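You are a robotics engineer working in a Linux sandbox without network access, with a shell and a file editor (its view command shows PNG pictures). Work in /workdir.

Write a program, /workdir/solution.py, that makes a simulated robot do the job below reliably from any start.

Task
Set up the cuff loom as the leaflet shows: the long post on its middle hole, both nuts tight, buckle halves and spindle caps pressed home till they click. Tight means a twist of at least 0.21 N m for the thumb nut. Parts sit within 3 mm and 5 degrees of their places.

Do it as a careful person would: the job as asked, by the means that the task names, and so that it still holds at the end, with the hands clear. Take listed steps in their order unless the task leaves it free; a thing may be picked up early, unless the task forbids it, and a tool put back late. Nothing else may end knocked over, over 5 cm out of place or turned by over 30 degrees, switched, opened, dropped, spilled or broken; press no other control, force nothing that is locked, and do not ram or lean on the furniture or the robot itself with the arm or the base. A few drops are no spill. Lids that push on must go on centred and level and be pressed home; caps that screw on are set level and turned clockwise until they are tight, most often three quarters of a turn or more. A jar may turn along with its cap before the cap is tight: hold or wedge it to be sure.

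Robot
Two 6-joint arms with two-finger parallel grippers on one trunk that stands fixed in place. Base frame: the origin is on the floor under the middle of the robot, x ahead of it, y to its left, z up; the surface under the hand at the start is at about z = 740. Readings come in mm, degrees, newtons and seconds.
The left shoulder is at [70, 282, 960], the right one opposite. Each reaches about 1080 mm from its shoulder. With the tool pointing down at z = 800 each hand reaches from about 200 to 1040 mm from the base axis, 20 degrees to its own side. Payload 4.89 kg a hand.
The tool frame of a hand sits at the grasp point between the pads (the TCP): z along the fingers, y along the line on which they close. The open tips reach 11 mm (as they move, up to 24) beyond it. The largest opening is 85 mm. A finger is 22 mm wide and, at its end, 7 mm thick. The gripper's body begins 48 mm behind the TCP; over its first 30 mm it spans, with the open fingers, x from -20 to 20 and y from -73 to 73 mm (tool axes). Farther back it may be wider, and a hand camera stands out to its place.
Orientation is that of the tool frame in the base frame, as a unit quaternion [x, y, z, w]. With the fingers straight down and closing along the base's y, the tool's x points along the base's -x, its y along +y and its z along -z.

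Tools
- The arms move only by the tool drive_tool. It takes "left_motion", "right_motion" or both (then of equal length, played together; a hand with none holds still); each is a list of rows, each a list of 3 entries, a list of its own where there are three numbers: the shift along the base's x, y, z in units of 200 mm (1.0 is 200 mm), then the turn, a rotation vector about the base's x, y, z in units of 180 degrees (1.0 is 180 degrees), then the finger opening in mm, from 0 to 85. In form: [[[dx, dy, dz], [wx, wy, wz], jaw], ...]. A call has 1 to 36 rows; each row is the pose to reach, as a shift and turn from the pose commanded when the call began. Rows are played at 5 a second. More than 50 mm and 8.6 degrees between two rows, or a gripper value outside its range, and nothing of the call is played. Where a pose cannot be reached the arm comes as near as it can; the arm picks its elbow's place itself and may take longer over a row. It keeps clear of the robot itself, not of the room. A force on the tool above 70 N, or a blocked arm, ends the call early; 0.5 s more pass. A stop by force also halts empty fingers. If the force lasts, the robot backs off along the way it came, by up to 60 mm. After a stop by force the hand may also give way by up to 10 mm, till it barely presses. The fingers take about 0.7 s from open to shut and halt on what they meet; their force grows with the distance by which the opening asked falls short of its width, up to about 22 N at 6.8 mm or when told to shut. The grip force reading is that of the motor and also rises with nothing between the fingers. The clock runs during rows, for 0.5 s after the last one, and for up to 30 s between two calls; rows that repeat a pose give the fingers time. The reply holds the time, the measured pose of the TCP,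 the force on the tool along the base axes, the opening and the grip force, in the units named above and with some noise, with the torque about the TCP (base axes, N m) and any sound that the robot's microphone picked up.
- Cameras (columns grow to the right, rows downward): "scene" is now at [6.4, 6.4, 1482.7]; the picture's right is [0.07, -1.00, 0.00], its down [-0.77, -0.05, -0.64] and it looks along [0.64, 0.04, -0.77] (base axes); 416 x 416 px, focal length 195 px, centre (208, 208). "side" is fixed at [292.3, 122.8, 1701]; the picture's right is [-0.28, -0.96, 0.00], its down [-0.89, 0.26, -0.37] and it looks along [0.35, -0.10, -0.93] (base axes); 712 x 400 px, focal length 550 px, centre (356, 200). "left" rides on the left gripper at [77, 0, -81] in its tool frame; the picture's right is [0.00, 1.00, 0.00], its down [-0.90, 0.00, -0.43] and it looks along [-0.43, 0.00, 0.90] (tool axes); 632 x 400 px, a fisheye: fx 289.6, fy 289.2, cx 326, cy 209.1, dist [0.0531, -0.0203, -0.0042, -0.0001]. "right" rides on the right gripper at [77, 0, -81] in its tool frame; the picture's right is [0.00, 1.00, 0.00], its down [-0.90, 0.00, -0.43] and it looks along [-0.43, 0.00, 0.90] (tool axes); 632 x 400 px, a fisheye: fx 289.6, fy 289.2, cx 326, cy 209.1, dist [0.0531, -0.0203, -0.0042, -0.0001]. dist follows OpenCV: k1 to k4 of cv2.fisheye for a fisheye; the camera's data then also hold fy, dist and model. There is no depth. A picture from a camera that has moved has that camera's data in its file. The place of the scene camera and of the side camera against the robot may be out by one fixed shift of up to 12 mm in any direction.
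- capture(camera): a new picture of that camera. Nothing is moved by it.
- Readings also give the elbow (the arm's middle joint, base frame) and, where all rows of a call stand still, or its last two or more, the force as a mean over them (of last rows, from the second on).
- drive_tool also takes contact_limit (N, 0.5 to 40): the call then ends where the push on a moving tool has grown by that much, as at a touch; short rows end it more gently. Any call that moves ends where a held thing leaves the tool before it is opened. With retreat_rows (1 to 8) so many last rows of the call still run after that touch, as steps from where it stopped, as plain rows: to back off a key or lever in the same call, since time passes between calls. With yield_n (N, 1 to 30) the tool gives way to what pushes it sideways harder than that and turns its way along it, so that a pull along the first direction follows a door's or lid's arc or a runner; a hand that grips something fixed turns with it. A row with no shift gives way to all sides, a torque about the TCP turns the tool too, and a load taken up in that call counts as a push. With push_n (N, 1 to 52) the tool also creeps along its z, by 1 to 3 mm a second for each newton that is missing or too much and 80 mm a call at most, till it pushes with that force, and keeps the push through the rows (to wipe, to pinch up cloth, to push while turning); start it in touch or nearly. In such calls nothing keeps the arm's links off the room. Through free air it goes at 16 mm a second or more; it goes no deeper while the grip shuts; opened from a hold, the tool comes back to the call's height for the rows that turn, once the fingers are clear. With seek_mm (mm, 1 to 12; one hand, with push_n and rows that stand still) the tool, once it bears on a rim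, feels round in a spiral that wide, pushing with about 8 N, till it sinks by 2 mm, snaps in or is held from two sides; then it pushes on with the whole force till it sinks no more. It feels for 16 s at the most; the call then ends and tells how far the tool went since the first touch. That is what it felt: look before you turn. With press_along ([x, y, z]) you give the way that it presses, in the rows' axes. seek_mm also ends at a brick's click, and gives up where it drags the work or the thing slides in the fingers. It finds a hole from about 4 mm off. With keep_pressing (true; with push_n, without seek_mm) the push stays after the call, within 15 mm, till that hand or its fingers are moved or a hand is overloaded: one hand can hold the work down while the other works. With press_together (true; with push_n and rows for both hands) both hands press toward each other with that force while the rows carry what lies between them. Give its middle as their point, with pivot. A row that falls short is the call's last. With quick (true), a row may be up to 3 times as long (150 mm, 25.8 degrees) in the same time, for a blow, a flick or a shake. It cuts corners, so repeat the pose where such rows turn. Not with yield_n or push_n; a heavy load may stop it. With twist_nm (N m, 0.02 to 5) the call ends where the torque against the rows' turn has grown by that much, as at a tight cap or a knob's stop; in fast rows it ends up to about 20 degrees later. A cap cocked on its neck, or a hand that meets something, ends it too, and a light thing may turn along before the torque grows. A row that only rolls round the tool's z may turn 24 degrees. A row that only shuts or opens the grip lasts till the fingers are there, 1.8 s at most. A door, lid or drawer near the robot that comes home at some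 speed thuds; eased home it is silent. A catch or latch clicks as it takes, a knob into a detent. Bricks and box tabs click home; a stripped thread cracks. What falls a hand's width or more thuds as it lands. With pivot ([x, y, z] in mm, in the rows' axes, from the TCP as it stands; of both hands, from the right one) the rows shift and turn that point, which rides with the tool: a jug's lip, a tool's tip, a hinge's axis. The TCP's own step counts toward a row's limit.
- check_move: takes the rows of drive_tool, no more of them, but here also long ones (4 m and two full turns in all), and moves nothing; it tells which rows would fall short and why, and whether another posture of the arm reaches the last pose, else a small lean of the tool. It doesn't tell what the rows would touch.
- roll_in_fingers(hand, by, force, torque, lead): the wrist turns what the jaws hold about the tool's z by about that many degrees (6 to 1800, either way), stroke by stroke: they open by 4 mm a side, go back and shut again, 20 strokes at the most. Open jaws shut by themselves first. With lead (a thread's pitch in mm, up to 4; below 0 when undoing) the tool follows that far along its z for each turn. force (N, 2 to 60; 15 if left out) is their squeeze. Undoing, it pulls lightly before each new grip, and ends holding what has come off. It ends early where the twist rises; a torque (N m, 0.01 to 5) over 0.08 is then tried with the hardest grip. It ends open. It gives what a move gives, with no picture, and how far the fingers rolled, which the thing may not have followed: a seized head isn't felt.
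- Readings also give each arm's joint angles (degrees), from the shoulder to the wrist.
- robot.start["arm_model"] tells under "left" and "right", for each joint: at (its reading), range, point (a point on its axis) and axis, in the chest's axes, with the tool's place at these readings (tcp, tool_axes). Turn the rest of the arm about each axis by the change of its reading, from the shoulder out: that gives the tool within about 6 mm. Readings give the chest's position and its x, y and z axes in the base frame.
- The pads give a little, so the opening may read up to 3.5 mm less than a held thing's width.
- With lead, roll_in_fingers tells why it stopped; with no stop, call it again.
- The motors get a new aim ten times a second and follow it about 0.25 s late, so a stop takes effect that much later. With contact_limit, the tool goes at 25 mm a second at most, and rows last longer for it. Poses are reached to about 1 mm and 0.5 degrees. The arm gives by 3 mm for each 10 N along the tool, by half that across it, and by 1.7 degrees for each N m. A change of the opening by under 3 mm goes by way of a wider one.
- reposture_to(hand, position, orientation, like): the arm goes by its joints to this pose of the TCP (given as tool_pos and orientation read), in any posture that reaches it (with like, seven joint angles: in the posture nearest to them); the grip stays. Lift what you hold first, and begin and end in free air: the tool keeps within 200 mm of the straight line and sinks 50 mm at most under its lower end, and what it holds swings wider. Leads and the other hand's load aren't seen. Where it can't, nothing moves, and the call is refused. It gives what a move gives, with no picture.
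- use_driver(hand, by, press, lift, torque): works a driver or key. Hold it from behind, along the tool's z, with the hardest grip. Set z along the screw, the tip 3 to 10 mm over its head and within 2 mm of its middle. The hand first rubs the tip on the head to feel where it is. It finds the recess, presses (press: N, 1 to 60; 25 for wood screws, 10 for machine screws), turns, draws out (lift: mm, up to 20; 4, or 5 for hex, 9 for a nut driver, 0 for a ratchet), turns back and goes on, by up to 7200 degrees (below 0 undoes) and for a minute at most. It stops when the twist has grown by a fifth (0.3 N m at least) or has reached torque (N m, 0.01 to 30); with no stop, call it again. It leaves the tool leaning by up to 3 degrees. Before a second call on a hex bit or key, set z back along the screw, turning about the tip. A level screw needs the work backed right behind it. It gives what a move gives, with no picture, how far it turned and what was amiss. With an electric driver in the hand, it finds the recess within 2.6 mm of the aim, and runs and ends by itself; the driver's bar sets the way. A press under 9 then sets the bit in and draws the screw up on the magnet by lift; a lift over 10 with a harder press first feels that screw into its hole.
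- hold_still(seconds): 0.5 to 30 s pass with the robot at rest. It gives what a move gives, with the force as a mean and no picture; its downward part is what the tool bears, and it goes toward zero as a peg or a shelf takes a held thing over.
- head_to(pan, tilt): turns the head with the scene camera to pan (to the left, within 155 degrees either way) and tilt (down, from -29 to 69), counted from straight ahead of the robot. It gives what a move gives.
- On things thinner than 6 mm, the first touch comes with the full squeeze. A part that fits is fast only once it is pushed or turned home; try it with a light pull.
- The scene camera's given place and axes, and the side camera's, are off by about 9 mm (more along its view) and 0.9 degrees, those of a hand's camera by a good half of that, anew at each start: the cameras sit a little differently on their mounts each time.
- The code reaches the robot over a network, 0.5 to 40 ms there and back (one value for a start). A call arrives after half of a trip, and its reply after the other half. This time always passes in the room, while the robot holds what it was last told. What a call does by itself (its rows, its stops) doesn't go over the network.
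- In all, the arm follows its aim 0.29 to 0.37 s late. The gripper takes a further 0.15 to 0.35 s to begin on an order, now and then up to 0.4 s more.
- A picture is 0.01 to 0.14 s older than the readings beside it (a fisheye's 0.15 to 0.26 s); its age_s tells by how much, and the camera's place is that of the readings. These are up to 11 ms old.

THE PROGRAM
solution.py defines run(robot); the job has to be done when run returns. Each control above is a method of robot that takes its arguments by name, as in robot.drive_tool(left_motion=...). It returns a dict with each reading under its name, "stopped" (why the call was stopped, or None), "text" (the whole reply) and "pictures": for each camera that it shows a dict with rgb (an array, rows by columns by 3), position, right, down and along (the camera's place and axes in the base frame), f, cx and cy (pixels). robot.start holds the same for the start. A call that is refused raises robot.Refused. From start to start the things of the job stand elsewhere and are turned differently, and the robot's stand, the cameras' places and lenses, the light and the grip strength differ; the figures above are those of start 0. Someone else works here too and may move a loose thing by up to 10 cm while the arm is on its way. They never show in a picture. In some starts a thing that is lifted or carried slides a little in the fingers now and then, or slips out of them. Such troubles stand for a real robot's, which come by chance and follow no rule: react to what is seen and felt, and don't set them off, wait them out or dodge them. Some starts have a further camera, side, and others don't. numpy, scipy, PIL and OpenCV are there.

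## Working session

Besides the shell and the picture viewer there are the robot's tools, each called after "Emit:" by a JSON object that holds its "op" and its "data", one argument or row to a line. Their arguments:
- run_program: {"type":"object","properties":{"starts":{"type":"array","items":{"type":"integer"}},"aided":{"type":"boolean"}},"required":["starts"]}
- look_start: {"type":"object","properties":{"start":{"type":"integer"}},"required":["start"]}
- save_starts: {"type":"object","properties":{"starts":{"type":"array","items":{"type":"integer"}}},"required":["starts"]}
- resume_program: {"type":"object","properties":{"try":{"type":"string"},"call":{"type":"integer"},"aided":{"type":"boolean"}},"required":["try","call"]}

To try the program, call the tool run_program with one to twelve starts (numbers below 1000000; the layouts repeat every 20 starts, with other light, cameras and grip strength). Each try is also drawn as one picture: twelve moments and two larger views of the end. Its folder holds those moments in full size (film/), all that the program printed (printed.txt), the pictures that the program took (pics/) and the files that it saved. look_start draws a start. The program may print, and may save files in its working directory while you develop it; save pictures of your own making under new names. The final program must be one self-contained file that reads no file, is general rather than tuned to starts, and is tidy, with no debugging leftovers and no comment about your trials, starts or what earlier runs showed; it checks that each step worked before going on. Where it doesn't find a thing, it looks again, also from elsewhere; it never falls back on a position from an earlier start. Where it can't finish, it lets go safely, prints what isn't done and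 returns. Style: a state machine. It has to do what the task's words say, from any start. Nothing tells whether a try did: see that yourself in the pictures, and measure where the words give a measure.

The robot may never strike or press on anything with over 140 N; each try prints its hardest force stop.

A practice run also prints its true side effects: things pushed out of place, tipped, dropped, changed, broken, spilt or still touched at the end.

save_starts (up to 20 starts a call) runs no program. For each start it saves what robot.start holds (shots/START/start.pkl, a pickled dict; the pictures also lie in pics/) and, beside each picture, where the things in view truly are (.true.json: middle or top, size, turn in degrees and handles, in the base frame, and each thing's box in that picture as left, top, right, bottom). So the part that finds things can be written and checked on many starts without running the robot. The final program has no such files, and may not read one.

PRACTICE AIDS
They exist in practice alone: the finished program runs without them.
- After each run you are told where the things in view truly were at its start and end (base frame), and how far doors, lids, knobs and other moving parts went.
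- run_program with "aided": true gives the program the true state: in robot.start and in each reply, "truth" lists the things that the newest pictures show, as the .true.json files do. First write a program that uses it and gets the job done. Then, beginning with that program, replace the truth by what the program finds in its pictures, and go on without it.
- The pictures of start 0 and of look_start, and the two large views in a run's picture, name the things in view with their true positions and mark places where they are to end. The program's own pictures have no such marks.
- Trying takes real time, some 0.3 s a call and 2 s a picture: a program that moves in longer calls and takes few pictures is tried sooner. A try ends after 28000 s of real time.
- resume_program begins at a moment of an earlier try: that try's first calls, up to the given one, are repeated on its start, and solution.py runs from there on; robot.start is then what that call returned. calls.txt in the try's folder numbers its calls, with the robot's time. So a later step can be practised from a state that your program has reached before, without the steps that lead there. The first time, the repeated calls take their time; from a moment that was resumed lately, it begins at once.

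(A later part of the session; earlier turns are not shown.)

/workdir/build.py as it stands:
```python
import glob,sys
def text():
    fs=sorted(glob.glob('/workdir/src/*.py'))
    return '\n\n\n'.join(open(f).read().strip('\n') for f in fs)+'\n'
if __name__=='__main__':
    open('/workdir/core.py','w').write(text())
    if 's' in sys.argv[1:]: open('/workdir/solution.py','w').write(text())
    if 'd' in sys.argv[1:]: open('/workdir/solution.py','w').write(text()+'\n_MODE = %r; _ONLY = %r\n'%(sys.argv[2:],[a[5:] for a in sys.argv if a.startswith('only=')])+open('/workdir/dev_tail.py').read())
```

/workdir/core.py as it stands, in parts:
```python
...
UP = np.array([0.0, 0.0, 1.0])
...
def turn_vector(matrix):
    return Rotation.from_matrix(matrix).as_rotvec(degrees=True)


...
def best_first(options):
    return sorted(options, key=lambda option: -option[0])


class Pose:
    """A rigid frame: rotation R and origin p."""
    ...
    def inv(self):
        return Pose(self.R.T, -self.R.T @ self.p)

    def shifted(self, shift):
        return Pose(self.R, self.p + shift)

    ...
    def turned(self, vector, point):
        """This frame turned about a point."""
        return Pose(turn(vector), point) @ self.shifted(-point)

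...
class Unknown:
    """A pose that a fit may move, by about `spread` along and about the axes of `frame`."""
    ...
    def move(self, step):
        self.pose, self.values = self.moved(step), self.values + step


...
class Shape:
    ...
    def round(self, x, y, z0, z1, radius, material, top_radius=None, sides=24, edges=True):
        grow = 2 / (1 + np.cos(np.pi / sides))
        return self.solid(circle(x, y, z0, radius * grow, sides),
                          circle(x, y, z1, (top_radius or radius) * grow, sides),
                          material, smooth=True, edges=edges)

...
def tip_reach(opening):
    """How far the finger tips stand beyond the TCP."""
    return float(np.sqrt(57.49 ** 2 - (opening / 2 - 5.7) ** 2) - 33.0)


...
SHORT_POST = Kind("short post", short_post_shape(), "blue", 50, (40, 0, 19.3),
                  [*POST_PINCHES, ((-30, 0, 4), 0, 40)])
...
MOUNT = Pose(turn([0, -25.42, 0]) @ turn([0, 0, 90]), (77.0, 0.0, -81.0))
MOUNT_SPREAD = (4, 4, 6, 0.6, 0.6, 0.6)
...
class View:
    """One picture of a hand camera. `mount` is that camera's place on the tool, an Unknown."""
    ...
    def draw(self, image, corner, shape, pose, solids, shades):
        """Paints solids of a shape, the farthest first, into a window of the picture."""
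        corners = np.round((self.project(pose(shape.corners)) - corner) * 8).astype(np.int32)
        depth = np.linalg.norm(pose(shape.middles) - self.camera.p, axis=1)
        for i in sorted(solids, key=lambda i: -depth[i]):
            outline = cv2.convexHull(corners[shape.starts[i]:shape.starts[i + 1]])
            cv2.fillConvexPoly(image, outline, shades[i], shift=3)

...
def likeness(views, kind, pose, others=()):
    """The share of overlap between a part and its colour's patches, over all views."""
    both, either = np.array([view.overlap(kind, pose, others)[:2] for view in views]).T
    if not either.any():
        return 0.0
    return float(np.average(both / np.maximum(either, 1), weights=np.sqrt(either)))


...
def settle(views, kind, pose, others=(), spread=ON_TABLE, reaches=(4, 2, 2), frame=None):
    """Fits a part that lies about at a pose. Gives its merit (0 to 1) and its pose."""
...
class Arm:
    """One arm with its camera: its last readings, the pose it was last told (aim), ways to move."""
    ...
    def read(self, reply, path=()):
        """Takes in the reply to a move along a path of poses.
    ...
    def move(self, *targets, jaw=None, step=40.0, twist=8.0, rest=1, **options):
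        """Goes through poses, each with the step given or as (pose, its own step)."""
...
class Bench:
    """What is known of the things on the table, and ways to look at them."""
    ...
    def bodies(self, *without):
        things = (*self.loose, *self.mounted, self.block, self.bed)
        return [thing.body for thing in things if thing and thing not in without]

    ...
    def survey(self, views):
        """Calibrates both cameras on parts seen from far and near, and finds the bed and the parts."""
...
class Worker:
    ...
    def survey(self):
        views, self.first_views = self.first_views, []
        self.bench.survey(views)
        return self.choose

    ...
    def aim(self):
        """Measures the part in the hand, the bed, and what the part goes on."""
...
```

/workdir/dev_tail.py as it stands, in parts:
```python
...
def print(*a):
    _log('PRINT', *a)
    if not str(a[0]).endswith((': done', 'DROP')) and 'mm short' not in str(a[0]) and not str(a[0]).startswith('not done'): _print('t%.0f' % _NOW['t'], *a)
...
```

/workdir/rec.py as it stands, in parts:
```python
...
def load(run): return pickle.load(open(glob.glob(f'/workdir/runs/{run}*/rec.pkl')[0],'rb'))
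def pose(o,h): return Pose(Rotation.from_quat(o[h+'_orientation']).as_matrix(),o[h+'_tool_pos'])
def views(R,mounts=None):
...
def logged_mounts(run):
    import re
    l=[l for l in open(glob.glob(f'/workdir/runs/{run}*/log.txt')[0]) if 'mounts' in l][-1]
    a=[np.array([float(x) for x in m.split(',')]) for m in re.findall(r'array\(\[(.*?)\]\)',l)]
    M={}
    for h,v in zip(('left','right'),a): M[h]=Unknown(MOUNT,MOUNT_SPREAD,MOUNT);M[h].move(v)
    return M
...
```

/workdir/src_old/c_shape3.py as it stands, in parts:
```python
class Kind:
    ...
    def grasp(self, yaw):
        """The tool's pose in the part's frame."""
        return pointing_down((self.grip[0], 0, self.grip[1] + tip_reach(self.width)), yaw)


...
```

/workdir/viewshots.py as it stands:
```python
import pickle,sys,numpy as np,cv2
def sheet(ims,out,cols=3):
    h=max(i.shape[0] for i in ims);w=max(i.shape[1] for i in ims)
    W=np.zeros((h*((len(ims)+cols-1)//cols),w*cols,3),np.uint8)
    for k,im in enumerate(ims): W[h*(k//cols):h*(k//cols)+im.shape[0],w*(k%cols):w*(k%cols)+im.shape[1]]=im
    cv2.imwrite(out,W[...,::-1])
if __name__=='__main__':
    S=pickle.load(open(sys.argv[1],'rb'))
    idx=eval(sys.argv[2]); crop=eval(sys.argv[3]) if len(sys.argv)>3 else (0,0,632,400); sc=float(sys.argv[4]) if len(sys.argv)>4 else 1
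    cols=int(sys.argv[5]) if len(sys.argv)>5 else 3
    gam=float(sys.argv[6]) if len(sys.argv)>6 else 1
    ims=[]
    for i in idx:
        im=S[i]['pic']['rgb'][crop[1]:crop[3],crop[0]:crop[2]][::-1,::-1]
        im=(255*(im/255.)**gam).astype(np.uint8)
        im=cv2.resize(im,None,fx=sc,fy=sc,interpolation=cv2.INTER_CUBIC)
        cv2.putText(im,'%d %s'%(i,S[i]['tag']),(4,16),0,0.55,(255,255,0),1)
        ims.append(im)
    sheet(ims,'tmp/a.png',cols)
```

```bash
cd /workdir; awk '/STATE search spindle of the orange bobbin t1571/{f=1} f' runs/028_start108/log.txt | grep -v "bed share\|land\|settle candidates\|capture\|^   #" | cut -c1-200 | sed 's/  */ /g' | head -150; cat src/c_shape3.py src/c_shape4.py | head -260
```

```text
STATE search spindle of the orange bobbin t1571
 candidates spindle 0.29 [699. -78. 784.] t6; spindle 0.14 [598. -92. 783.] t4; spindle 0.11 [593. -4. 786.] t6; truth-est [-0.62 53.92 -3.4 ] tilt 0
STATE search spindle of the orange bobbin t1605
 candidates spindle 0.40 [509. -93. 854.] t167; spindle 0.25 [515. 127. 820.] t12; spindle 0.22 [574. -61. 776.] t73; spindle 0.17 [513. 73. 853.] t179; truth-est [-160.18 89.68 -106.83] tilt 9
STATE search spindle of the orange bobbin t1622
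 candidates spindle 0.23 [598. -96. 783.] t9; spindle 0.15 [601. -7. 782.] t6; truth-est [100.32 71.63 -2.14] tilt 0
STATE search spindle of the orange bobbin t1654
 candidates spindle 0.27 [595. -96. 783.] t6; spindle 0.27 [595. -3. 785.] t6; spindle 0.23 [697. -71. 784.] t6; truth-est [102.75 72.15 -1.85] tilt 0
STATE search spindle of the orange bobbin t1684
 candidates spindle 0.26 [503. 55. 825.] t99; spindle 0.23 [523. 92. 856.] t1; spindle 0.17 [575. 32. 771.] t88; spindle 0.15 [589. 47. 770.] t81; truth-est [-154.45 -58.06 -77.9 ] tilt 95
STATE search spindle of the orange bobbin t1703
 candidates spindle 0.90 [348. -4. 746.] t94; spindle 0.32 [494. -34. 763.] t75; spindle 0.27 [504. 147. 786.] t60; spindle 0.24 [335. -21. 753.] t72; truth-est [0.64 0.51 0.56] tilt 95
STATE search spindle of the orange bobbin t1722
 candidates spindle 0.81 [348. -3. 746.] t95; spindle 0.22 [238. -33. 761.] t120; spindle 0.21 [604. -10. 777.] t9; spindle 0.19 [239. -68. 761.] t119; truth-est [ 0.77 -0.15 0.74] tilt 95
STATE choose spindle of the orange bobbin t1742
STATE locate spindle of the orange bobbin t1742
 taking cost 40.4 right [359.16 -6.84 764.94] yaw 160.0 tilt 125.5 w 8 24 pen 16.6
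 settle locate spindle merit 0.56 [312.78 10.01 749.23] yaw 160.1 tilt 94.5 moved [-0.3 0.13 0. ] truth-est [ 1.07 -0.28 0.74] tilt 95
 settle locate spindle merit 0.56 [312.85 9.98 748.98] yaw 159.4 tilt 94.5 moved [-0.23 0.1 -0.2 ] truth-est [ 1. -0.25 0.94] tilt 95
STATE pick spindle of the orange bobbin t1762
 taking cost 40.4 right [358.87 -6.68 764.94] yaw 160.1 tilt 125.5 w 8 24 pen 16.6
STATE carry spindle of the orange bobbin t1776
STATE aim spindle of the orange bobbin t1786
 settle measure_held spindle merit 0.74 [597.01 28.63 839.87] yaw 89.6 tilt 0.3 moved [-0.13 -0.58 -0.59] truth-est [-0.18 -0.62 0.63] tilt 1
 held merit 0.74 change [0.83 0.12 0.08] [0. 0. 0.02] truth-est [-0.18 -0.62 0.63] tilt 1
STATE approach spindle of the orange bobbin t1786
STATE feel spindle of the orange bobbin t1792
STATE press spindle of the orange bobbin t1794
STATE release spindle of the orange bobbin t1797
STATE check spindle of the orange bobbin t1801
 settle measure spindle merit 0.83 [597.64 -5.26 744. ] yaw -90.2 tilt 1.1 moved [-0.38 -0.55 -0.01] truth-est [-0.3 0.9 0.51] tilt 0
PRINT spindle of the orange bobbin: done
STATE choose spindle of the orange bobbin t1801
 taking cost 1.3 right [697.59 -23.14 821.46] yaw -179.9 tilt 180.0 w 8 24.0 pen 0.0
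STATE locate spindle of the green bobbin t1801
 taking cost 1.3 right [697.59 -23.14 821.46] yaw -179.9 tilt 180.0 w 8 24.0 pen 0.0
 settle locate spindle merit 0.78 [697.03 -23.91 744. ] yaw 89.8 tilt 0.0 moved [-0.56 -0.77 0. ] truth-est [ 0.97 -0.09 -0.5 ] tilt 0
 settle locate spindle merit 0.79 [697.34 -24.02 743.91] yaw 90.0 tilt 0.4 moved [-0.47 -0.76 -0.09] truth-est [ 0.88 -0.09 -0.41] tilt 0
STATE pick spindle of the green bobbin t1806
 taking cost 1.3 right [697.03 -23.91 821.46] yaw 180.0 tilt 180.0 w 8 24.0 pen 0.0
STATE carry spindle of the green bobbin t1817
STATE aim spindle of the green bobbin t1819
 settle measure_held spindle merit 0.70 [642.32 -95.06 839.77] yaw -0.3 tilt 0.4 moved [-0.28 -0.01 -0.23] truth-est [ 0.91 0.13 -0.27] tilt 0
 held merit 0.70 change [ 0.28 -0.01 0.23] [0. 0. 0.] truth-est [ 0.91 0.13 -0.27] tilt 0
STATE approach spindle of the green bobbin t1819
PRINT spindle of the green bobbin: the part slipped out of the fingers
STATE recover spindle of the green bobbin t1823
STATE search spindle of the green bobbin t1826
 candidates spindle 0.81 [ 607. -129. 756.] t113; spindle 0.33 [594. -97. 779.] t5; spindle 0.30 [530. 31. 766.] t83; spindle 0.28 [587. 32. 767.] t90; truth-est [-0.24 0.11 2.42] tilt 114
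STATE choose spindle of the green bobbin t1837
STATE locate spindle of the green bobbin t1837
 taking cost 49.9 right [ 610.4 -150.27 769.41] yaw -81.5 tilt 146.8 w 8 24 pen 23.7
 settle locate spindle merit 0.73 [601.82 -94.78 770.33] yaw 98.3 tilt 113.2 moved [-0.45 0.21 0. ] truth-est [ 0.21 -0.1 2.42] tilt 114
 settle locate spindle merit 0.75 [601.81 -94.79 770.22] yaw 98.5 tilt 112.6 moved [-0.43 0.05 0.24] truth-est [0.19 0.06 2.18] tilt 114
STATE pick spindle of the green bobbin t1852
 taking cost 49.9 right [ 609.88 -150.07 769.41] yaw -81.7 tilt 146.8 w 8 24 pen 23.7
STATE carry spindle of the green bobbin t1866
STATE set_down spindle of the green bobbin t1866
 settle measure_held spindle merit 0.70 [326.79 4.14 840.78] yaw -19.8 tilt 19.8 moved [-0.55 0.19 -0.92] truth-est [-1.7 0.27 0.93] tilt 20
 held merit 0.70 change [-1.09 0.01 -0.04] [-0. -0. 0.] truth-est [-1.7 0.27 0.93] tilt 20
STATE search spindle of the green bobbin t1885
 candidates spindle 0.57 [366. -8. 744.] t93; spindle 0.36 [599. -94. 781.] t6; spindle 0.30 [342. 0. 775.] t21; spindle 0.16 [231. -54. 759.] t111; truth-est [-0.16 -0.31 2.81] tilt 95
STATE search spindle of the green bobbin t1904
 candidates spindle 0.39 [700. -77. 783.] t9; spindle 0.17 [702. -27. 779.] t8; spindle 0.13 [597. -92. 783.] t5; truth-est [-103.21 72.4 -0.67] tilt 0
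STATE search spindle of the green bobbin t1938
 candidates spindle 0.54 [366. -7. 743.] t94; spindle 0.35 [363. -0. 764.] t52; spindle 0.27 [342. -0. 773.] t20; spindle 0.14 [596. -95. 783.] t0; truth-est [-0.34 -0.58 3.65] tilt 95
STATE search spindle of the green bobbin t1956
 candidates spindle 0.23 [597. -96. 783.] t9; spindle 0.17 [340. 0. 776.] t20; truth-est [-0.33 91.01 -1.02] tilt 0
STATE search spindle of the green bobbin t1988
 candidates spindle 0.26 [593. -99. 783.] t10; spindle 0.25 [689. -27. 780.] t14; spindle 0.11 [695. -73. 783.] t6; truth-est [ 4.14 93.58 -1.49] tilt 0
STATE search spindle of the green bobbin t2018
 candidates spindle 0.94 [366. -8. 747.] t95; spindle 0.38 [482. 128. 766.] t99; spindle 0.30 [511. 151. 777.] t57; spindle 0.30 [698. -19. 780.] t7; truth-est [0.43 0.45 0.34] tilt 95
STATE search spindle of the green bobbin t2037
 candidates spindle 0.78 [365. -8. 748.] t95; spindle 0.37 [339. -1. 775.] t19; spindle 0.27 [698. -78. 782.] t6; spindle 0.23 [371. 14. 747.] t89; truth-est [ 0.81 0.1 -1.24] tilt 95
STATE choose spindle of the green bobbin t2055
STATE locate spindle of the green bobbin t2055
 taking cost 41.0 right [376.95 -12.28 765.16] yaw 160.4 tilt 129.6 w 8 24 pen 17.3
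 settle locate spindle merit 0.59 [329.26 4.92 751.74] yaw 159.7 tilt 95.4 moved [-0.91 0.08 0. ] truth-est [ 1.71 0.01 -1.24] tilt 95
 settle locate spindle merit 0.62 [329.4 4.88 750.93] yaw 160.2 tilt 94.4 moved [-0.72 0.01 -0.19] truth-est [ 1.53 0.09 -1.05] tilt 95
STATE pick spindle of the green bobbin t2076
 taking cost 41.0 right [376. -12.34 765.16] yaw 159.7 tilt 129.6 w 8 24 pen 17.3
STATE carry spindle of the green bobbin t2090
STATE aim spindle of the green bobbin t2101
 settle measure_held spindle merit 0.56 [585.37 -64.64 839.6 ] yaw 109.6 tilt 0.1 moved [-0.19 0.23 0.24] truth-est [-0.38 1.6 0.9 ] tilt 2
 held merit 0.66 change [-1.16 0.09 1.56] [ 0. -2.32 0.02] truth-est [0.17 0.04 1.44] tilt 2
STATE approach spindle of the green bobbin t2101
STATE feel spindle of the green bobbin t2107
STATE press spindle of the green bobbin t2109
STATE release spindle of the green bobbin t2112
STATE check spindle of the green bobbin t2116
 settle measure spindle merit 0.78 [597.56 -95.47 744. ] yaw -90.1 tilt 0.2 moved [ 0.04 0.09 -0. ] truth-est [-0.6 0.36 0.5 ] tilt 0
PRINT spindle of the green bobbin: done
STATE choose spindle of the green bobbin t2116
 taking cost 0.6 left [427.52 194.18 790.79] yaw 180.0 tilt 180.0 w 52 68.0 pen 0.0
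STATE locate orange bobbin t2116
 taking cost 0.6 left [427.52 194.18 790.79] yaw 180.0 tilt 180.0 w 52 68.0 pen 0.0
 settle locate orange bobbin merit 0.97 [427.42 193.98 740. ] yaw -0.3 tilt 0.0 moved [-0.1 -0.2 0. ] truth-est [ 0.58 0.02 -0. ] tilt 0
 settle locate orange bobbin merit 0.97 [427.42 193.98 740. ] yaw -0.3 tilt 0.0 moved [ 0.05 -0.05 0. ] truth-est [ 0.58 0.02 -0. ] tilt 0
STATE pick orange bobbin t2127
 taking cost 0.6 left [427.42 193.98 790.79] yaw 180.0 tilt 180.0 w 52 68.0 pen 0.0
STATE carry orange bobbin t2138
STATE aim orange bobbin t2142
 settle measure_held orange bobbin merit 0.93 [642.62 -5.45 839.94] yaw -0.3 tilt 1.3 moved [ 0.1 -0.06 -0.26] truth-est [-0.4 -0.11 0.06] tilt 1
 held merit 0.93 change [-0.1 -0.06 0.26] [-0. 0. -0.] truth-est [-0.4 -0.11 0.06] tilt 1
 settle measure spindle merit 0.79 [597.03 -5.33 744. ] yaw -90.0 tilt 0.4 moved [0.15 0.44 0. ] truth-est [0.21 0.43 0.5 ] tilt 0
STATE approach orange bobbin t2142
STATE feel orange bobbin t2146
STATE press orange bobbin t2148
STATE release orange bobbin t2153
STATE check orange bobbin t2157
 settle measure orange bobbin merit 0.95 [596.99 -4.98 762. ] yaw -90.0 tilt 0.4 moved [0.08 0.4 0. ] truth-est [0.15 0.03 0. ] tilt 0
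PRINT orange bobbin: done
STATE choose orange bobbin t2157
 taking cost 0.9 right [ 748.23 -265.95 790.79] yaw 170.0 tilt 180.0 w 52 68.0 pen 0.0
STATE locate green bobbin t2157
 taking cost 0.9 right [ 748.23 -265.95 790.79] yaw 170.0 tilt 180.0 w 52 68.0 pen 0.0
 settle locate green bobbin merit 0.96 [ 747.9 -266.24 740. ] yaw 0.1 tilt 0.0 moved [-0.33 -0.29 0. ] truth-est [1.1 0.24 0. ] tilt 0
 settle locate green bobbin merit 0.95 [ 747.9 -266.23 740. ] yaw 0.1 tilt 0.0 moved [-0.38 0.23 0. ] truth-est [1.1 0.23 0. ] tilt 0
STATE pick green bobbin t2169
 taking cost 0.9 right [ 747.9 -266.24 790.79] yaw 170.0 tilt 180.0 w 52 68.0 pen 0.0
STATE carry green bobbin t2180
STATE aim green bobbin t2183
 settle measure_held green bobbin merit 0.89 [642.73 -94.51 839.11] yaw 0.2 tilt 0.1 moved [-0.13 -0. -0.29] truth-est [ 0.27 -0.45 -0.11] tilt 0
 held merit 0.89 change [ 0.13 -0. 0.29] [ 0. 0. -0.] truth-est [ 0.27 -0.45 -0.11] tilt 0
 settle measure spindle merit 0.62 [596.64 -94.42 744. ] yaw -89.8 tilt 0.9 moved [ 0.48 -0.09 -0. ] truth-est [-0.24 -0.61 0.5 ] tilt 0
STATE approach green bobbin t2183
STATE feel green bobbin t2187
STATE press green bobbin t2189
STATE release green bobbin t2194
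STATE check green bobbin t2198
 settle measure green bobbin merit 0.82 [596.4 -94.84 762. ] yaw -89.8 tilt 0.9 moved [-0.53 -0.43 0. ] truth-est [ 1.25 -0.18 0. ] tilt 0
PRINT green bobbin: done
STATE choose green bobbin t2198
 taking cost 0.5 right [ 311.17 -180.5 768.33] yaw 160.0 tilt 180.0 w 20 36.0 pen 0.0
 taking cost 39.6 right [1010.16 -195.03 768.04] yaw -170.0 tilt 160.0 w 20 36 pen 6.7
STATE locate cap of the orange bobbin t2198
 taking cost 0.5 right [ 311.17 -180.5 768.33] yaw 160.0 tilt 180.0 w 20 36.0 pen 0.0
 settle locate spindle cap merit 0.96 [ 310.83 -178.66 740. ] yaw -1.9 tilt 0.0 moved [-0.34 1.84 0. ] truth-est [ 0.17 -0.34 0.1 ] tilt 0
 settle locate spindle cap merit 0.96 [ 310.83 -178.66 740. ] yaw -2.6 tilt 0.0 moved [-0.16 0.16 0. ] truth-est [ 0.17 -0.34 0.1 ] tilt 0
STATE pick cap of the orange bobbin t2213
 taking cost 0.9 right [ 310.83 -178.66 768.33] yaw 170.0 tilt 180.0 w 20 36.0 pen 0.0
STATE carry cap of the orange bobbin t2224
STATE aim cap of the orange bobbin t2229
 settle measure_held spindle cap merit 0.67 [639.04 -4.86 840.1 ] yaw 0.3 tilt 0.1 moved [-2.63 -0.01 -0.2 ] truth-est [ 2.96 -0.12 -3. ] tilt 0
 held merit 0.77 change [-0.98 0.02 5.58] [-0. -4.93 -0. ] truth-est [-0.68 -0.18 2.38] tilt 0
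 settle measure spindle merit 0.51 [596.75 -5.25 744. ] yaw -89.8 tilt 0.5 moved [-0.05 0.12 -0. ] truth-est [0.55 0.21 0.5 ] tilt 0
STATE approach cap of the orange bobbin t2229
STATE feel cap of the orange bobbin t2233
STATE feel cap of the orange bobbin t2237
STATE feel cap of the orange bobbin t2240
# ----------------------------------------------------------------------------- the hand

def tip_reach(opening):
    """How far the finger tips stand beyond the TCP."""
    return float(np.sqrt(57.49 ** 2 - (opening / 2 - 5.7) ** 2) - 33.0)


def gripper_shape(opening):
    """Rough bodies of both fingers in the tool frame, to know what they hide."""
    shape, tip = Shape(), tip_reach(opening)
    for side in (1, -1):
        for half, inner, outer, back, front in ((11.8, -0.6, 8.5, -38, 0), (9, 7, 14.5, -45, -2),
                                                (20.5, -2, 16, -80, -35), (15, 12, 36, -80, -41),
                                                (15, 30, 50, -90, -55)):
            shape.box(-half, half, side * (opening / 2 + inner), side * (opening / 2 + outer),
                      tip + back, tip + front, "black", edges=False)
    return shape.box(-21, 21, -40, 40, -80, -38, "black", edges=False).done()


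@lru_cache(maxsize=None)
def hand_points(width, opening, swept=True):
    """Points all over the hand as it opens round a width, with the room it sweeps in closing."""
    tip, half, points = tip_reach(width), opening / 2, []
    for box in ((-11, 11, width / 2 if swept else half, half + 8, tip - 38, tip),
                (-11, 11, half, half + 14.5, tip - 38, tip - 12),
                (-20, 20, half, min(half + 36, 73), tip - 55, tip - 35),
                (-20, 20, 0, min(half + 50, 73), -80, tip - 55),
                (-45, 45, 0, 45, -200, -78), (40, 105, 0, 30, -110, -64)):
        low, high = np.array(box[::2]), np.array(box[1::2])
        spacing = 5 if high[2] > tip - 20 else 10
        steps = [np.linspace(a, b, int((b - a) / spacing) + 2) for a, b in zip(low, high)]
        grid = np.array(list(product(*steps)))
        points.append(grid[((grid == low) | (grid == high)).any(1)])
    return np.vstack([np.vstack(points) * (1, side, 1) for side in (1, -1)])
# ----------------------------------------------------------------------------- parts and holds

class Hold:
    """A way to grip a part: the tool's pose in the part's frame, and the width between the pads.

    With a `direct` hold the part can be mounted; with any other it has to be set down first.
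    """

    def __init__(self, grasp, width, spare=16.0, penalty=0.0, direct=True, shrink=5.0):
        self.grasp, self.width, self.opening, self.narrowest = grasp, width, width + spare, width - shrink
        self.penalty, self.direct = penalty, direct


class Kind:
    """A sort of part.

    Upright, it is gripped across its y: `grip` is its width there and the x and z of the finger
    tips. Lying otherwise it is taken by one of the `pinches`: (point, yaw of the tool, width).
    """

    def __init__(self, name, shape, material, size, grip=(0, 0, 0), pinches=(), is_round=False,
                 reversible=False):
        self.name, self.shape, self.material, self.size = name, shape, material, size
        self.pinches, self.is_round, self.reversible = pinches, is_round, reversible
        self.turns = [Pose.flat(0, 0, 0, yaw) for yaw in range(0, 360, 10 if is_round else 360)]
        width, x, z = grip
        self.holds = [Hold(pointing_down((x, 0, z + tip_reach(width)), yaw), width, penalty=penalty)
                      for yaw, penalty in ((180, 0), (0, 3))[:1 if is_round else 2]]

    def pinch_frames(self, pose):
        """Ways to set the pads on a part that lies so: (frame, width, shrinkage, tilt left after setting down).

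        Besides its pinches, a short round part may be grabbed from any side; it then settles between the pads.
        """
        for spin, (point, yaw, width), lean in product(self.turns, self.pinches, range(-180, 180, 5)):
            for side in (0,) if self.is_round else (0, 180):
                frame = spin @ pointing_down(point, yaw + side) @ Pose(turn([0, lean, 0]))
                yield frame, width, 5, max(0, lean - 55, -33 - lean) + abs(lean) / 8
        for yaw, lean in product(range(0, 360, 10), (-20, 0, 20, 40)) if self.is_round and self is not SPINDLE else ():
            frame = pose.inv() @ pointing_down(pose(self.shape.middle), yaw) @ Pose(turn([0, lean, 0]))
            across = frame.inv()(self.shape.corners)[:, 1]
            width = round(np.ptp(across))
            yield frame @ Pose(p=(0, across.min() + width / 2, 0)), width, width / 2, pose.tilt + 30

    def odd_holds(self, pose):
        """Holds with a leaning tool for a part that lies so, the best first."""
        holds = []
        for frame, width, shrink, tilt_left in self.pinch_frames(pose):
            tool = pose @ frame
            if abs(tool.R[2, 1]) < 0.45 and tool.tilt > 119:
                penalty = tilt_left / 2 + 10 * abs(tool.R[2, 1]) + ((180 - tool.tilt) / 30) ** 2
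                for across, beyond, spare in product((0, -4, 4, -7.5, 7.5), (9, 5.5, 3), (16, 8)):
                    slight = (across / 5) ** 2 + 12 / beyond + 16 / spare
                    holds.append(Hold(frame @ Pose(p=(across, 0, beyond - tip_reach(width))), width, spare,
                                      penalty + slight, self is SPINDLE, shrink))
        return sorted(holds, key=lambda hold: hold.penalty)

    def plainest(self, pose):
        """Of the poses in which a part is the same, the most upright, with a round one's y level."""
        middle = self.shape.middle
        if self.reversible and pose.tilt > 90:
            pose = pose @ Pose().turned([180, 0, 0], middle)
        if self.is_round:
            pose = Pose(aligned(pose.R[:, 2]), pose.p)
        return pose


class Thing:
    def __init__(self, kind, pose):
        self.kind, self.pose = kind, pose

    @property
    def middle(self):
        return self.pose(self.kind.shape.middle)

    @property
    def corners(self):
        return self.pose(self.kind.shape.corners)

    @property
    def body(self):
        return self.kind.shape, self.pose


BED = Kind("bed", bed_shape(), "metal", 220)
POST_PINCHES = [((0, 0, 28), 0, 40), ((0, 0, 14), 0, 40), ((0, 9, 26), 90, 17), ((0, -9, 26), 90, 17)]
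SHORT_POST = Kind("short post", short_post_shape(), "blue", 50, (40, 0, 19.3),
                  [*POST_PINCHES, ((-30, 0, 4), 0, 40)])
LONG_POST = Kind("long post", long_post_shape(), "blue", 62, (40, 0, 19.3),
                 [*POST_PINCHES, ((-40, 0, 4), 0, 40)])
TONGUE = Kind("buckle tongue", tongue_shape(), "red", 33, (34, -15.5, 2),
              [((-8, 0, 6.3), 0, 34), ((-0.5, 0, 6.3), 90, 49)], reversible=True)
SOCKET = Kind("buckle socket", socket_shape(), "red", 36, (34, -31, 2),
              [((-31, 0, 6.3), 0, 34), ((-5, 0, 6.3), 0, 34), ((-22.6, 0, 6.3), 90, 45.5)], reversible=True)
NUT = Kind("thumb nut", nut_shape(), "brass", 27, (29.5, 0, 7), [((0, 0, z), 0, 29.5) for z in (10, 8.5)],
           is_round=True)
HUB = Shape(1.5).round(0, 0, 0, 5, 7.7, "brass", edges=False).hole(0, 0, 0, 7.7, "brass", -1).done()
SPINDLE = Kind("spindle", spindle_shape(), "metal", 26, (8, 0, 53),
               [((0, 0, z), 0, 8) for z in (36, 48, 60)], is_round=True)
ORANGE, GREEN = (Kind(f"{colour} bobbin", bobbin_shape(colour), colour, 54, (52, 0, 30), [((0, 0, 22), 0, 45)],
                      is_round=True, reversible=True) for colour in ("orange", "green"))
CAP = Kind("spindle cap", cap_shape(), "black", 20, (20, 0, 4), [((0, 0, 8), 0, 20)], is_round=True)
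BLOCK = Kind("spindle block", block_shape(), "wood", 62)
IN_BLOCK = [Pose(p=(x, 0, 4)) for x in (-26, 26)]
```

```bash
cd /workdir; cat runs/027_start115/pics/042_left.json; python3 - <<'E'
import cv2,numpy as np
d='/workdir/runs/027_start115/pics/'
ims=[cv2.imread(d+n+'_left.png')[::-1,::-1] for n in ('026','028','034','042','062','084')]
cv2.imwrite('/workdir/tmp/a.png',np.vstack([np.hstack(ims[i:i+2]) for i in (0,2,4)]))
E
```

```text
{"position": [456.7, 209.7, 962.1], "right": [0.9993, -0.0363, -0.0039], "down": [-0.0311, -0.9013, 0.4323], "along": [-0.0193, -0.4318, -0.9017], "f": 289.6, "cx": 326.0, "cy": 209.1, "fy": 289.2, "dist": [0.0531, -0.0203, -0.0042, -0.0001], "model": "fisheye", "age_s": 0.239}
```

View /workdir/tmp/a.png

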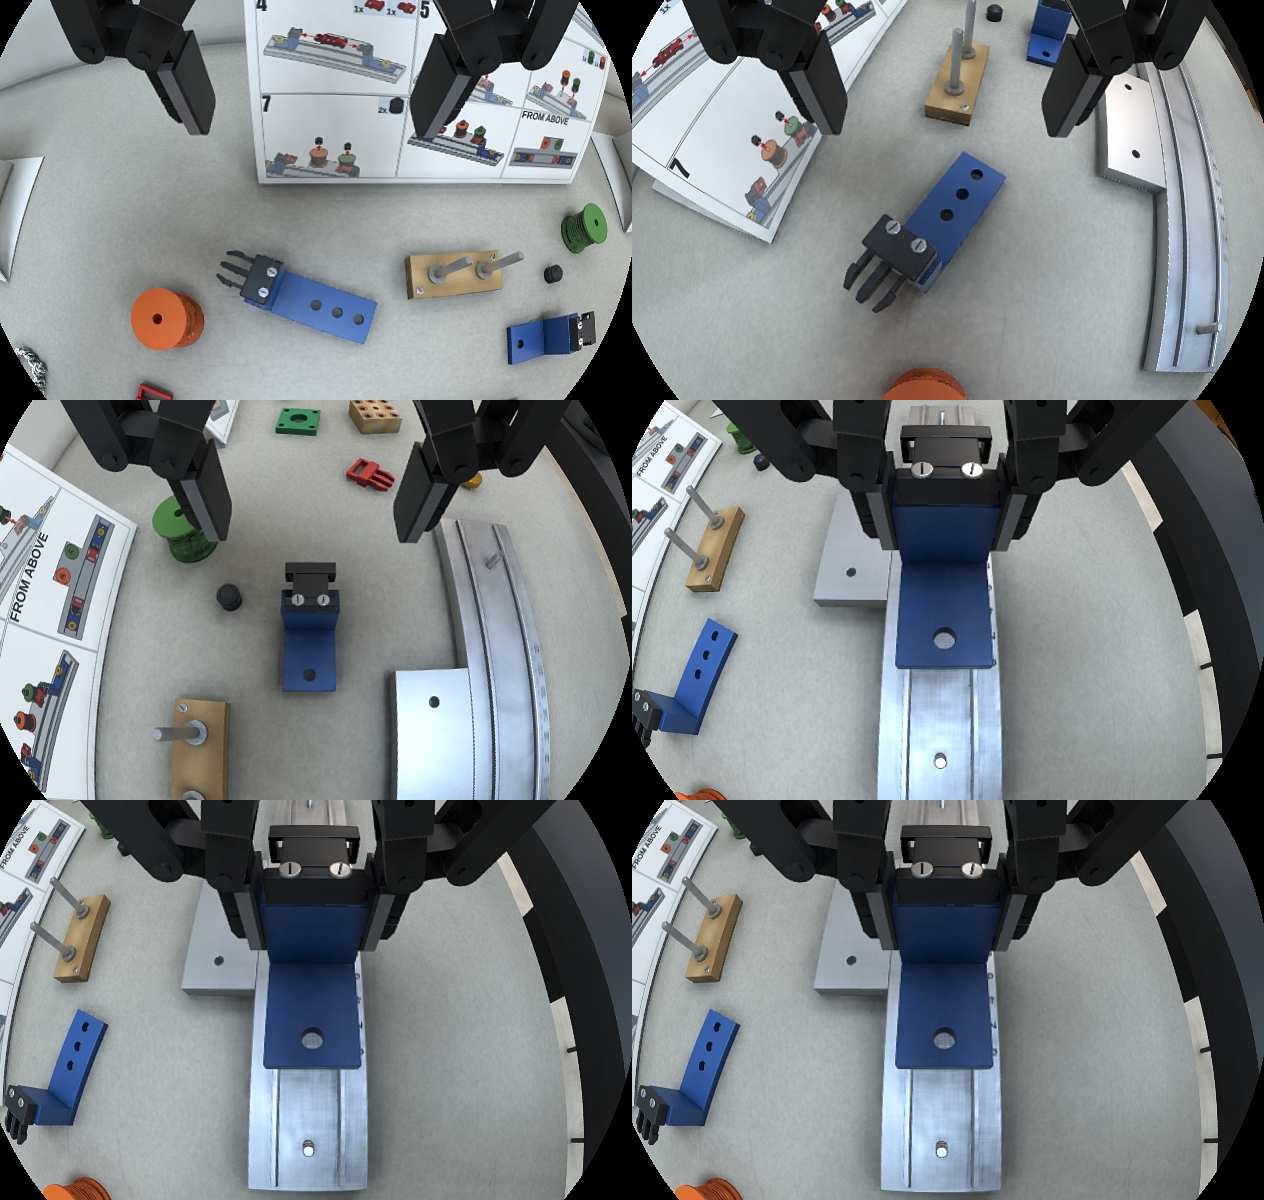

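```bash
cd /workdir; grep mounts runs/028_start1*/log.txt | cut -c1-220; cat > clean.py <<'E'
# views from a clean run's saved pictures
from rec import *
import json,os,core
def cviews(run,M,widths={}):
    d=glob.glob(f'/workdir/runs/{run}*/pics')[0];V=[]
    for f in sorted(glob.glob(d+'/*.png')):
        n,h=os.path.basename(f)[:-4].split('_')
        if h not in M: continue
        j=json.load(open(f[:-4]+'.json'));j['rgb']=cv2.imread(f)[...,::-1].copy()
        R=np.array([j['right'],j['down'],j['along']]).T;u,_,vt=np.linalg.svd(R)
        tool=Pose(u@vt,j['position'])@MOUNT.inv()
        v=View(j,tool,widths.get(n,85),M[h]);v.side=h;v.n=n;V.append(v)
    return V
class A:
    def __init__(s,side): s.side=side;s.sign=1 if side=='left' else -1;s.mount=Unknown(MOUNT,MOUNT_SPREAD,MOUNT)
def csurvey(run,skip=0,widths={}):
    arms=[A('left'),A('right')];M={a.side:a.mount for a in arms};V=cviews(run,M,widths)
    b=Bench(arms);W=V[2+10*skip:];it=iter([W[4:7],W[7:10]])
    b.overview=lambda *a:W[:4];b.circle=lambda *a:next(it)
    try: b.survey(V[:2] if not skip else [])
    except Fault as e: print('FAULT',e)
    return b,V,M
E
cat > t62.py <<'E'
from clean import *
b,V,M=csurvey('027_start115',widths={'042':40,'062':40,'034':72})
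print([m.values for m in M.values()],b.bed.pose.p,b.bed.pose.yaw)
for v in V[:14]: print(v.n,v.side,v.tool.p,round(v.tool.yaw,2),round(v.tool.tilt,2))
for t in b.loose: print(t.kind.name,t.middle)
R=load('028_start115');W,_=views(R)
for k in range(1,12):
    v=W[k];p=[o for n,kw,o in R if n=='capture'][k-1]['pictures'][v.side]
    C=Pose(np.array([p['right'],p['down'],p['along']]).T,p['position']);d=(v.tool@MOUNT).inv()@C
    print(v.side,v.tool.p,round(v.tool.yaw,2),d.p,turn_vector(d.R))
E
python3 t62.py
```

```text
runs/028_start100/log.txt:     mounts [array([ 2.15,  3.2 , -0.19, -0.1 ,  0.23, -0.09]), array([ 0.28, -0.35, -1.34, -0.15,  0.19, -0.2 ])] bed [572.7   49.78 740.  ] yaw -89.9 tilt 0.0
runs/028_start108/log.txt:     mounts [array([-0.66, -0.41, 10.53, -0.  ,  0.07,  0.  ]), array([  2.17,   5.86, -11.54,  -0.24,  -0.06,  -0.15])] bed [522.18 -49.8  740.  ] yaw -90.0 tilt 0.0
runs/028_start110/log.txt:     mounts [array([ 2.7 ,  4.1 ,  4.81, -0.26, -0.41,  0.22]), array([ 2.88, -0.14, -6.38, -0.69, -0.02,  0.02])] bed [437.88  91.98 740.  ] yaw -84.7 tilt 0.0
runs/028_start113/log.txt:     mounts [array([ 5.43,  2.46, -2.65, -0.36,  0.3 , -0.28]), array([-2.97, -5.65,  5.14, -0.91,  0.58, -0.29])] bed [523.02 -50.09 740.  ] yaw -89.9 tilt 0.0
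runs/028_start115/log.txt:     mounts [array([ 2.44,  0.02, -0.77, -0.01,  0.22, -0.58]), array([ 3.25, -1.39,  5.81, -0.52,  0.16,  0.22])] bed [450.92  51.25 740.  ] yaw -92.0 tilt 0.0
[array([ 2.45, -0.36, -0.62, -0.04,  0.27, -0.58]), array([ 3.  , -1.81,  6.15, -0.49,  0.27,  0.11])] [451.18  51.62 740.  ] -91.9772205602274
000 left [ 575.89  376.19 1075.09] 179.88 179.93
000 right [ 544.31 -133.98 1082.01] 179.87 179.92
004 left [ 597.42  149.45 1028.85] 89.84 179.95
006 left [ 600.02  440.43 1030.46] 89.83 179.94
011 right [ 602.75 -148.83 1031.67] -89.88 179.92
013 right [ 600.08 -439.34 1028.66] -89.89 179.9
016 right [670.95 -53.59 926.93] 179.87 179.74
018 right [619.03 -66.98 863.73] 105.03 179.8
021 right [617.83 -38.81 860.24] -105.52 179.8
026 left [739.   192.58 929.89] 179.96 179.83
028 left [680.04 182.36 857.79] 104.94 179.82
031 left [681.3  209.81 859.39] -105.17 179.86
034 left [615.88 -66.91 885.83] 89.23 179.78
042 left [453.57 132.49 881.36] 87.92 179.7
long post [679.89 199.2  770.55]
short post [616.68 -49.32 770.55]
orange bobbin [653.46 315.3  762.  ]
green bobbin [ 730.94 -151.42  762.  ]
buckle socket [560.78 335.68 746.3 ]
buckle tongue [ 544.54 -235.42  746.3 ]
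thumb nut [402.09 416.54 747.5 ]
thumb nut [ 416.38 -245.    747.5 ]
spindle cap [684.42 -86.55 748.9 ]
spindle cap [441.93 307.51 748.9 ]
spindle [697.88  24.35 781.5 ]
spindle [697.76  76.06 781.5 ]
left [ 598.1  149.8 1029. ] 89.84 [-0.52  0.26  0.22] [0.02 0.04 0.03]
left [ 600.7  441.1 1031.2] 89.84 [-0.62  0.49  0.66] [0.01 0.04 0.04]
right [ 602.3 -150.2 1031.7] -89.84 [-0.2   0.88  0.21] [-0.08 -0.05  0.04]
right [ 600.  -440.3 1028.2] -89.84 [-0.1   0.65 -0.01] [-0.07 -0.06  0.01]
right [670.7 -53.7 926.7] -179.77 [ 0.83  0.11 -0.05] [-0.12 -0.08  0.13]
right [619.2 -67.7 863. ] 104.7 [ 0.07 -0.26 -0.36] [-0.07 -0.03  0.12]
right [617.8 -40.  860.7] -105.21 [ 0.17  0.68 -0.  ] [-0.13 -0.04  0.11]
left [739.3 192.7 930.2] 179.89 [-0.07 -0.17  0.36] [-0.02 -0.1   0.03]
left [680.3 182.4 858.5] 105.27 [-0.38  0.13  0.17] [-0.04 -0.01  0.11]
left [680.8 209.7 859.3] -104.95 [-0.16 -0.18  0.28] [-0.06 -0.02  0.05]
left [616.5 -66.2 886. ] 89.27 [-0.56  0.44  0.22] [-0.11  0.01  0.05]
```

```bash
cd /workdir; python3 build.py; cat core.py > solution.py; cat >> solution.py <<'E'

def run(robot):
    np.set_printoptions(suppress=True, precision=2)
    arm = Arm(robot, 'left'); arm.jaw = 0
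    def show(tag, o=None):
        print(tag, arm.pose.p, 'yaw %.2f' % arm.pose.yaw, 'lean', np.degrees(arm.pose.R[:2, 2]), 'F', arm.force, 'w', arm.width, o and o['left_ft_torque'])
    show('start', robot.start)
    o = robot.hold_still(seconds=1); aim = arm.aim; arm.read(o); show('still', o)
    robot.capture(camera='left')
    for dx in (-1, -2, -3, 0, 1, 2, 3):
        arm.move(aim.shifted(np.array([dx, 0, 0.0])), step=1, rest=2); show(dx)
    robot.capture(camera='left')
E
```

```text
(no output)
```

Emit:
{"op": "resume_program", "data": {
  "try": "027_start115",
  "call": 42,
  "aided": true
}}

```text
start 115: the program ran to its end; ended at 138 s after 10 calls; force stops 0; side effects: cuff head is still touched; picture: runs/029_start115/film.png
truly, at the start (base frame, mm): cuff loom bed middle [482.0, 50.0, 761.0], turned -92.0 degrees; short post middle [617.0, -50.0, 770.0], turned 89.0 degrees; long post middle [680.0, 199.0, 770.0], turned -110.0 degrees; bobbin spindle middle [698.0, 76.0, 781.0], turned 90.0 degrees; orange bobbin middle [654.0, 316.0, 762.0], turned -8.0 degrees; bobbin spindle middle [698.0, 24.0, 781.0], turned 90.0 degrees; green bobbin middle [731.0, -152.0, 762.0], turned 123.0 degrees; red buckle tongue middle [545.0, -236.0, 746.0], turned -35.0 degrees; red buckle socket middle [561.0, 336.0, 746.0], turned 170.0 degrees; thumb nut middle [403.0, 417.0, 747.0], turned 28.0 degrees; thumb nut middle [416.0, -246.0, 747.0], turned -126.0 degrees; spindle cap middle [442.0, 308.0, 749.0], turned 55.0 degrees; spindle cap middle [684.0, -87.0, 749.0], turned -144.0 degrees; white sample bracelet middle [544.0, 523.0, 749.0], turned -58.0 degrees; purple sample bracelet middle [422.0, 527.0, 749.0], turned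 132.0 degrees; pin block middle [523.0, -360.0, 752.0], turned -78.0 degrees
truly, at the end (base frame, mm): cuff loom bed middle [482.0, 50.0, 761.0], turned -92.0 degrees; short post middle [457.0, 207.0, 791.0], turned 95.0 degrees; long post middle [680.0, 199.0, 770.0], turned -110.0 degrees; bobbin spindle middle [698.0, 76.0, 781.0], turned 90.0 degrees; orange bobbin middle [654.0, 316.0, 762.0], turned -8.0 degrees; bobbin spindle middle [698.0, 24.0, 781.0], turned 90.0 degrees; green bobbin middle [731.0, -152.0, 762.0], turned 123.0 degrees; red buckle tongue middle [545.0, -236.0, 746.0], turned -35.0 degrees; red buckle socket middle [561.0, 336.0, 746.0], turned 170.0 degrees; thumb nut middle [403.0, 417.0, 747.0], turned 28.0 degrees; thumb nut middle [416.0, -246.0, 747.0], turned -126.0 degrees; spindle cap middle [442.0, 308.0, 749.0], turned 55.0 degrees; spindle cap middle [684.0, -87.0, 749.0], turned -144.0 degrees; frame pin middle [515.0, -642.0, 801.0], turned 90.0 degrees; frame pin middle [550.0, -661.0, 801.0], turned 90.0 degrees; pin block middle [523.0, -360.0, 752.0], turned -78.0 degrees
start [455.7 189.7 801. ] yaw 87.49 lean [0.26 4.37] F [0.6 0.1 0. ] w 39.9 [-0.01, 0.01, 0.0]
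still [455.8 189.5 801.1] yaw 87.49 lean [0.19 4.77] F [-0.6 -0.6  0.7] w 39.9 [-0.03, -0.01, -0.04]
-1 [455.  189.7 801.5] yaw 87.68 lean [0.98 4.27] F [ 6.2 -1.9 -1.2] w 39.9 None
-2 [454.8 189.8 801.8] yaw 87.83 lean [0.73 4.36] F [ 7.7 -1.4 -1.5] w 39.9 None
-3 [454.8 189.8 801.8] yaw 87.83 lean [0.73 4.36] F [ 7.1 -1.5 -1.2] w 39.9 None
0 [455.1 189.9 801.3] yaw 87.65 lean [0.25 4.37] F [ 3.9 -3.2 -0.2] w 39.9 None
1 [455.4 189.8 801.2] yaw 87.56 lean [0.01 4.46] F [ 0.3 -1.1 -0.1] w 39.9 None
2 [456.5 189.2 801.2] yaw 87.71 lean [-0.23  4.54] F [-2.5  0.7  0.1] w 39.9 None
3 [456.6 189.2 801.2] yaw 87.63 lean [-0.32  4.3 ] F [-6.9 -0.1  1.6] w 39.9 None
```

```bash
cd /workdir; python3 build.py s; ls runs/029_start115/pics; cat > t63.py <<'E'
from clean import *
b,V,M=csurvey('027_start115',widths={'042':40,'062':40,'034':72,'084':40})
W={v.n:v for v in V}
R=load('028_start115');M2=logged_mounts('028_start115');U,_=views(R,M2)
part=[t for t in b.loose if t.kind is SHORT_POST][0];b.loose.remove(part)
ims=[]
for v in (W['042'],W['062'],W['084'],U[12]):
    kind=SHORT_POST;hold=kind.holds[0];in_hand=hold.grasp.inv();tool=v.tool;others=b.bodies()
    pads=tool@Pose(p=(0,0,tip_reach(40)-10))
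    m,p=settle([v],kind,tool@in_hand,others,(2,0.3,0.5,0,0,0.3),frame=pads)
    def sh(m,p):
        d=tool.inv()@p@in_hand.inv();return '%.3f like %.3f lean %.1f shift %s'%(m,likeness([v],kind,p,others),turn_vector(d.R)[1],(tool.inv()@p)(kind.shape.middle)-in_hand(kind.shape.middle))
    print('first',sh(m,p));ims.append(draw(v,[(kind.shape,p)],crop=(p(kind.shape.middle),150),sc=1.5))
    fs=[]
    for drop,lean in product((0,-4,4,9),(0,-7,7,-16,16)):
        start=(tool@in_hand).turned(lean*tool.R[:,1],pads.p).shifted(-drop*UP)
        fs.append(settle([v],kind,start,others,(4,0.3,4,0,6,0.3),(6,3,2,2),pads))
    for m,p in best_first(fs)[:3]: print('   alt',sh(m,p))
    ims.append(draw(v,[(kind.shape,best_first(fs)[0][1])],crop=(p(kind.shape.middle),150),sc=1.5))
cv2.imwrite('tmp/a.png',np.vstack([np.hstack([ims[0],ims[1]]),np.hstack(ims[6:8])])[...,::-1])
E
python3 t63.py
```

```text
059_left.json
059_left.png
068_left.json
068_left.png
first 0.864 like 0.916 lean 0.0 shift [ 0.17 -0.04  0.31]
   alt 0.904 like 0.926 lean -4.5 shift [ 1.24 -0.06 -0.47]
   alt 0.904 like 0.930 lean -3.5 shift [ 0.76 -0.03  0.29]
   alt 0.904 like 0.926 lean -4.5 shift [ 1.31 -0.06 -0.57]
first 0.859 like 0.911 lean -0.0 shift [ 0.23 -0.03  0.24]
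   alt 0.893 like 0.924 lean -4.2 shift [ 0.99 -0.03 -0.22]
   alt 0.891 like 0.921 lean -4.4 shift [ 1.13 -0.04 -0.43]
   alt 0.890 like 0.925 lean -3.5 shift [ 0.61 -0.01  0.36]
first 0.864 like 0.918 lean 0.0 shift [ 0.24 -0.02  0.26]
   alt 0.903 like 0.927 lean -4.3 shift [ 1.12 -0.02 -0.41]
   alt 0.899 like 0.927 lean -4.5 shift [ 1.19 -0.03 -0.52]
   alt 0.899 like 0.930 lean -4.0 shift [ 0.96 -0.01 -0.17]
first 0.883 like 0.915 lean 0.0 shift [-0.69 -0.08  0.22]
   alt 0.915 like 0.932 lean -4.6 shift [ 0.39 -0.12 -0.49]
   alt 0.914 like 0.931 lean -4.5 shift [ 0.32 -0.12 -0.39]
   alt 0.913 like 0.932 lean -4.5 shift [ 0.31 -0.11 -0.38]
```

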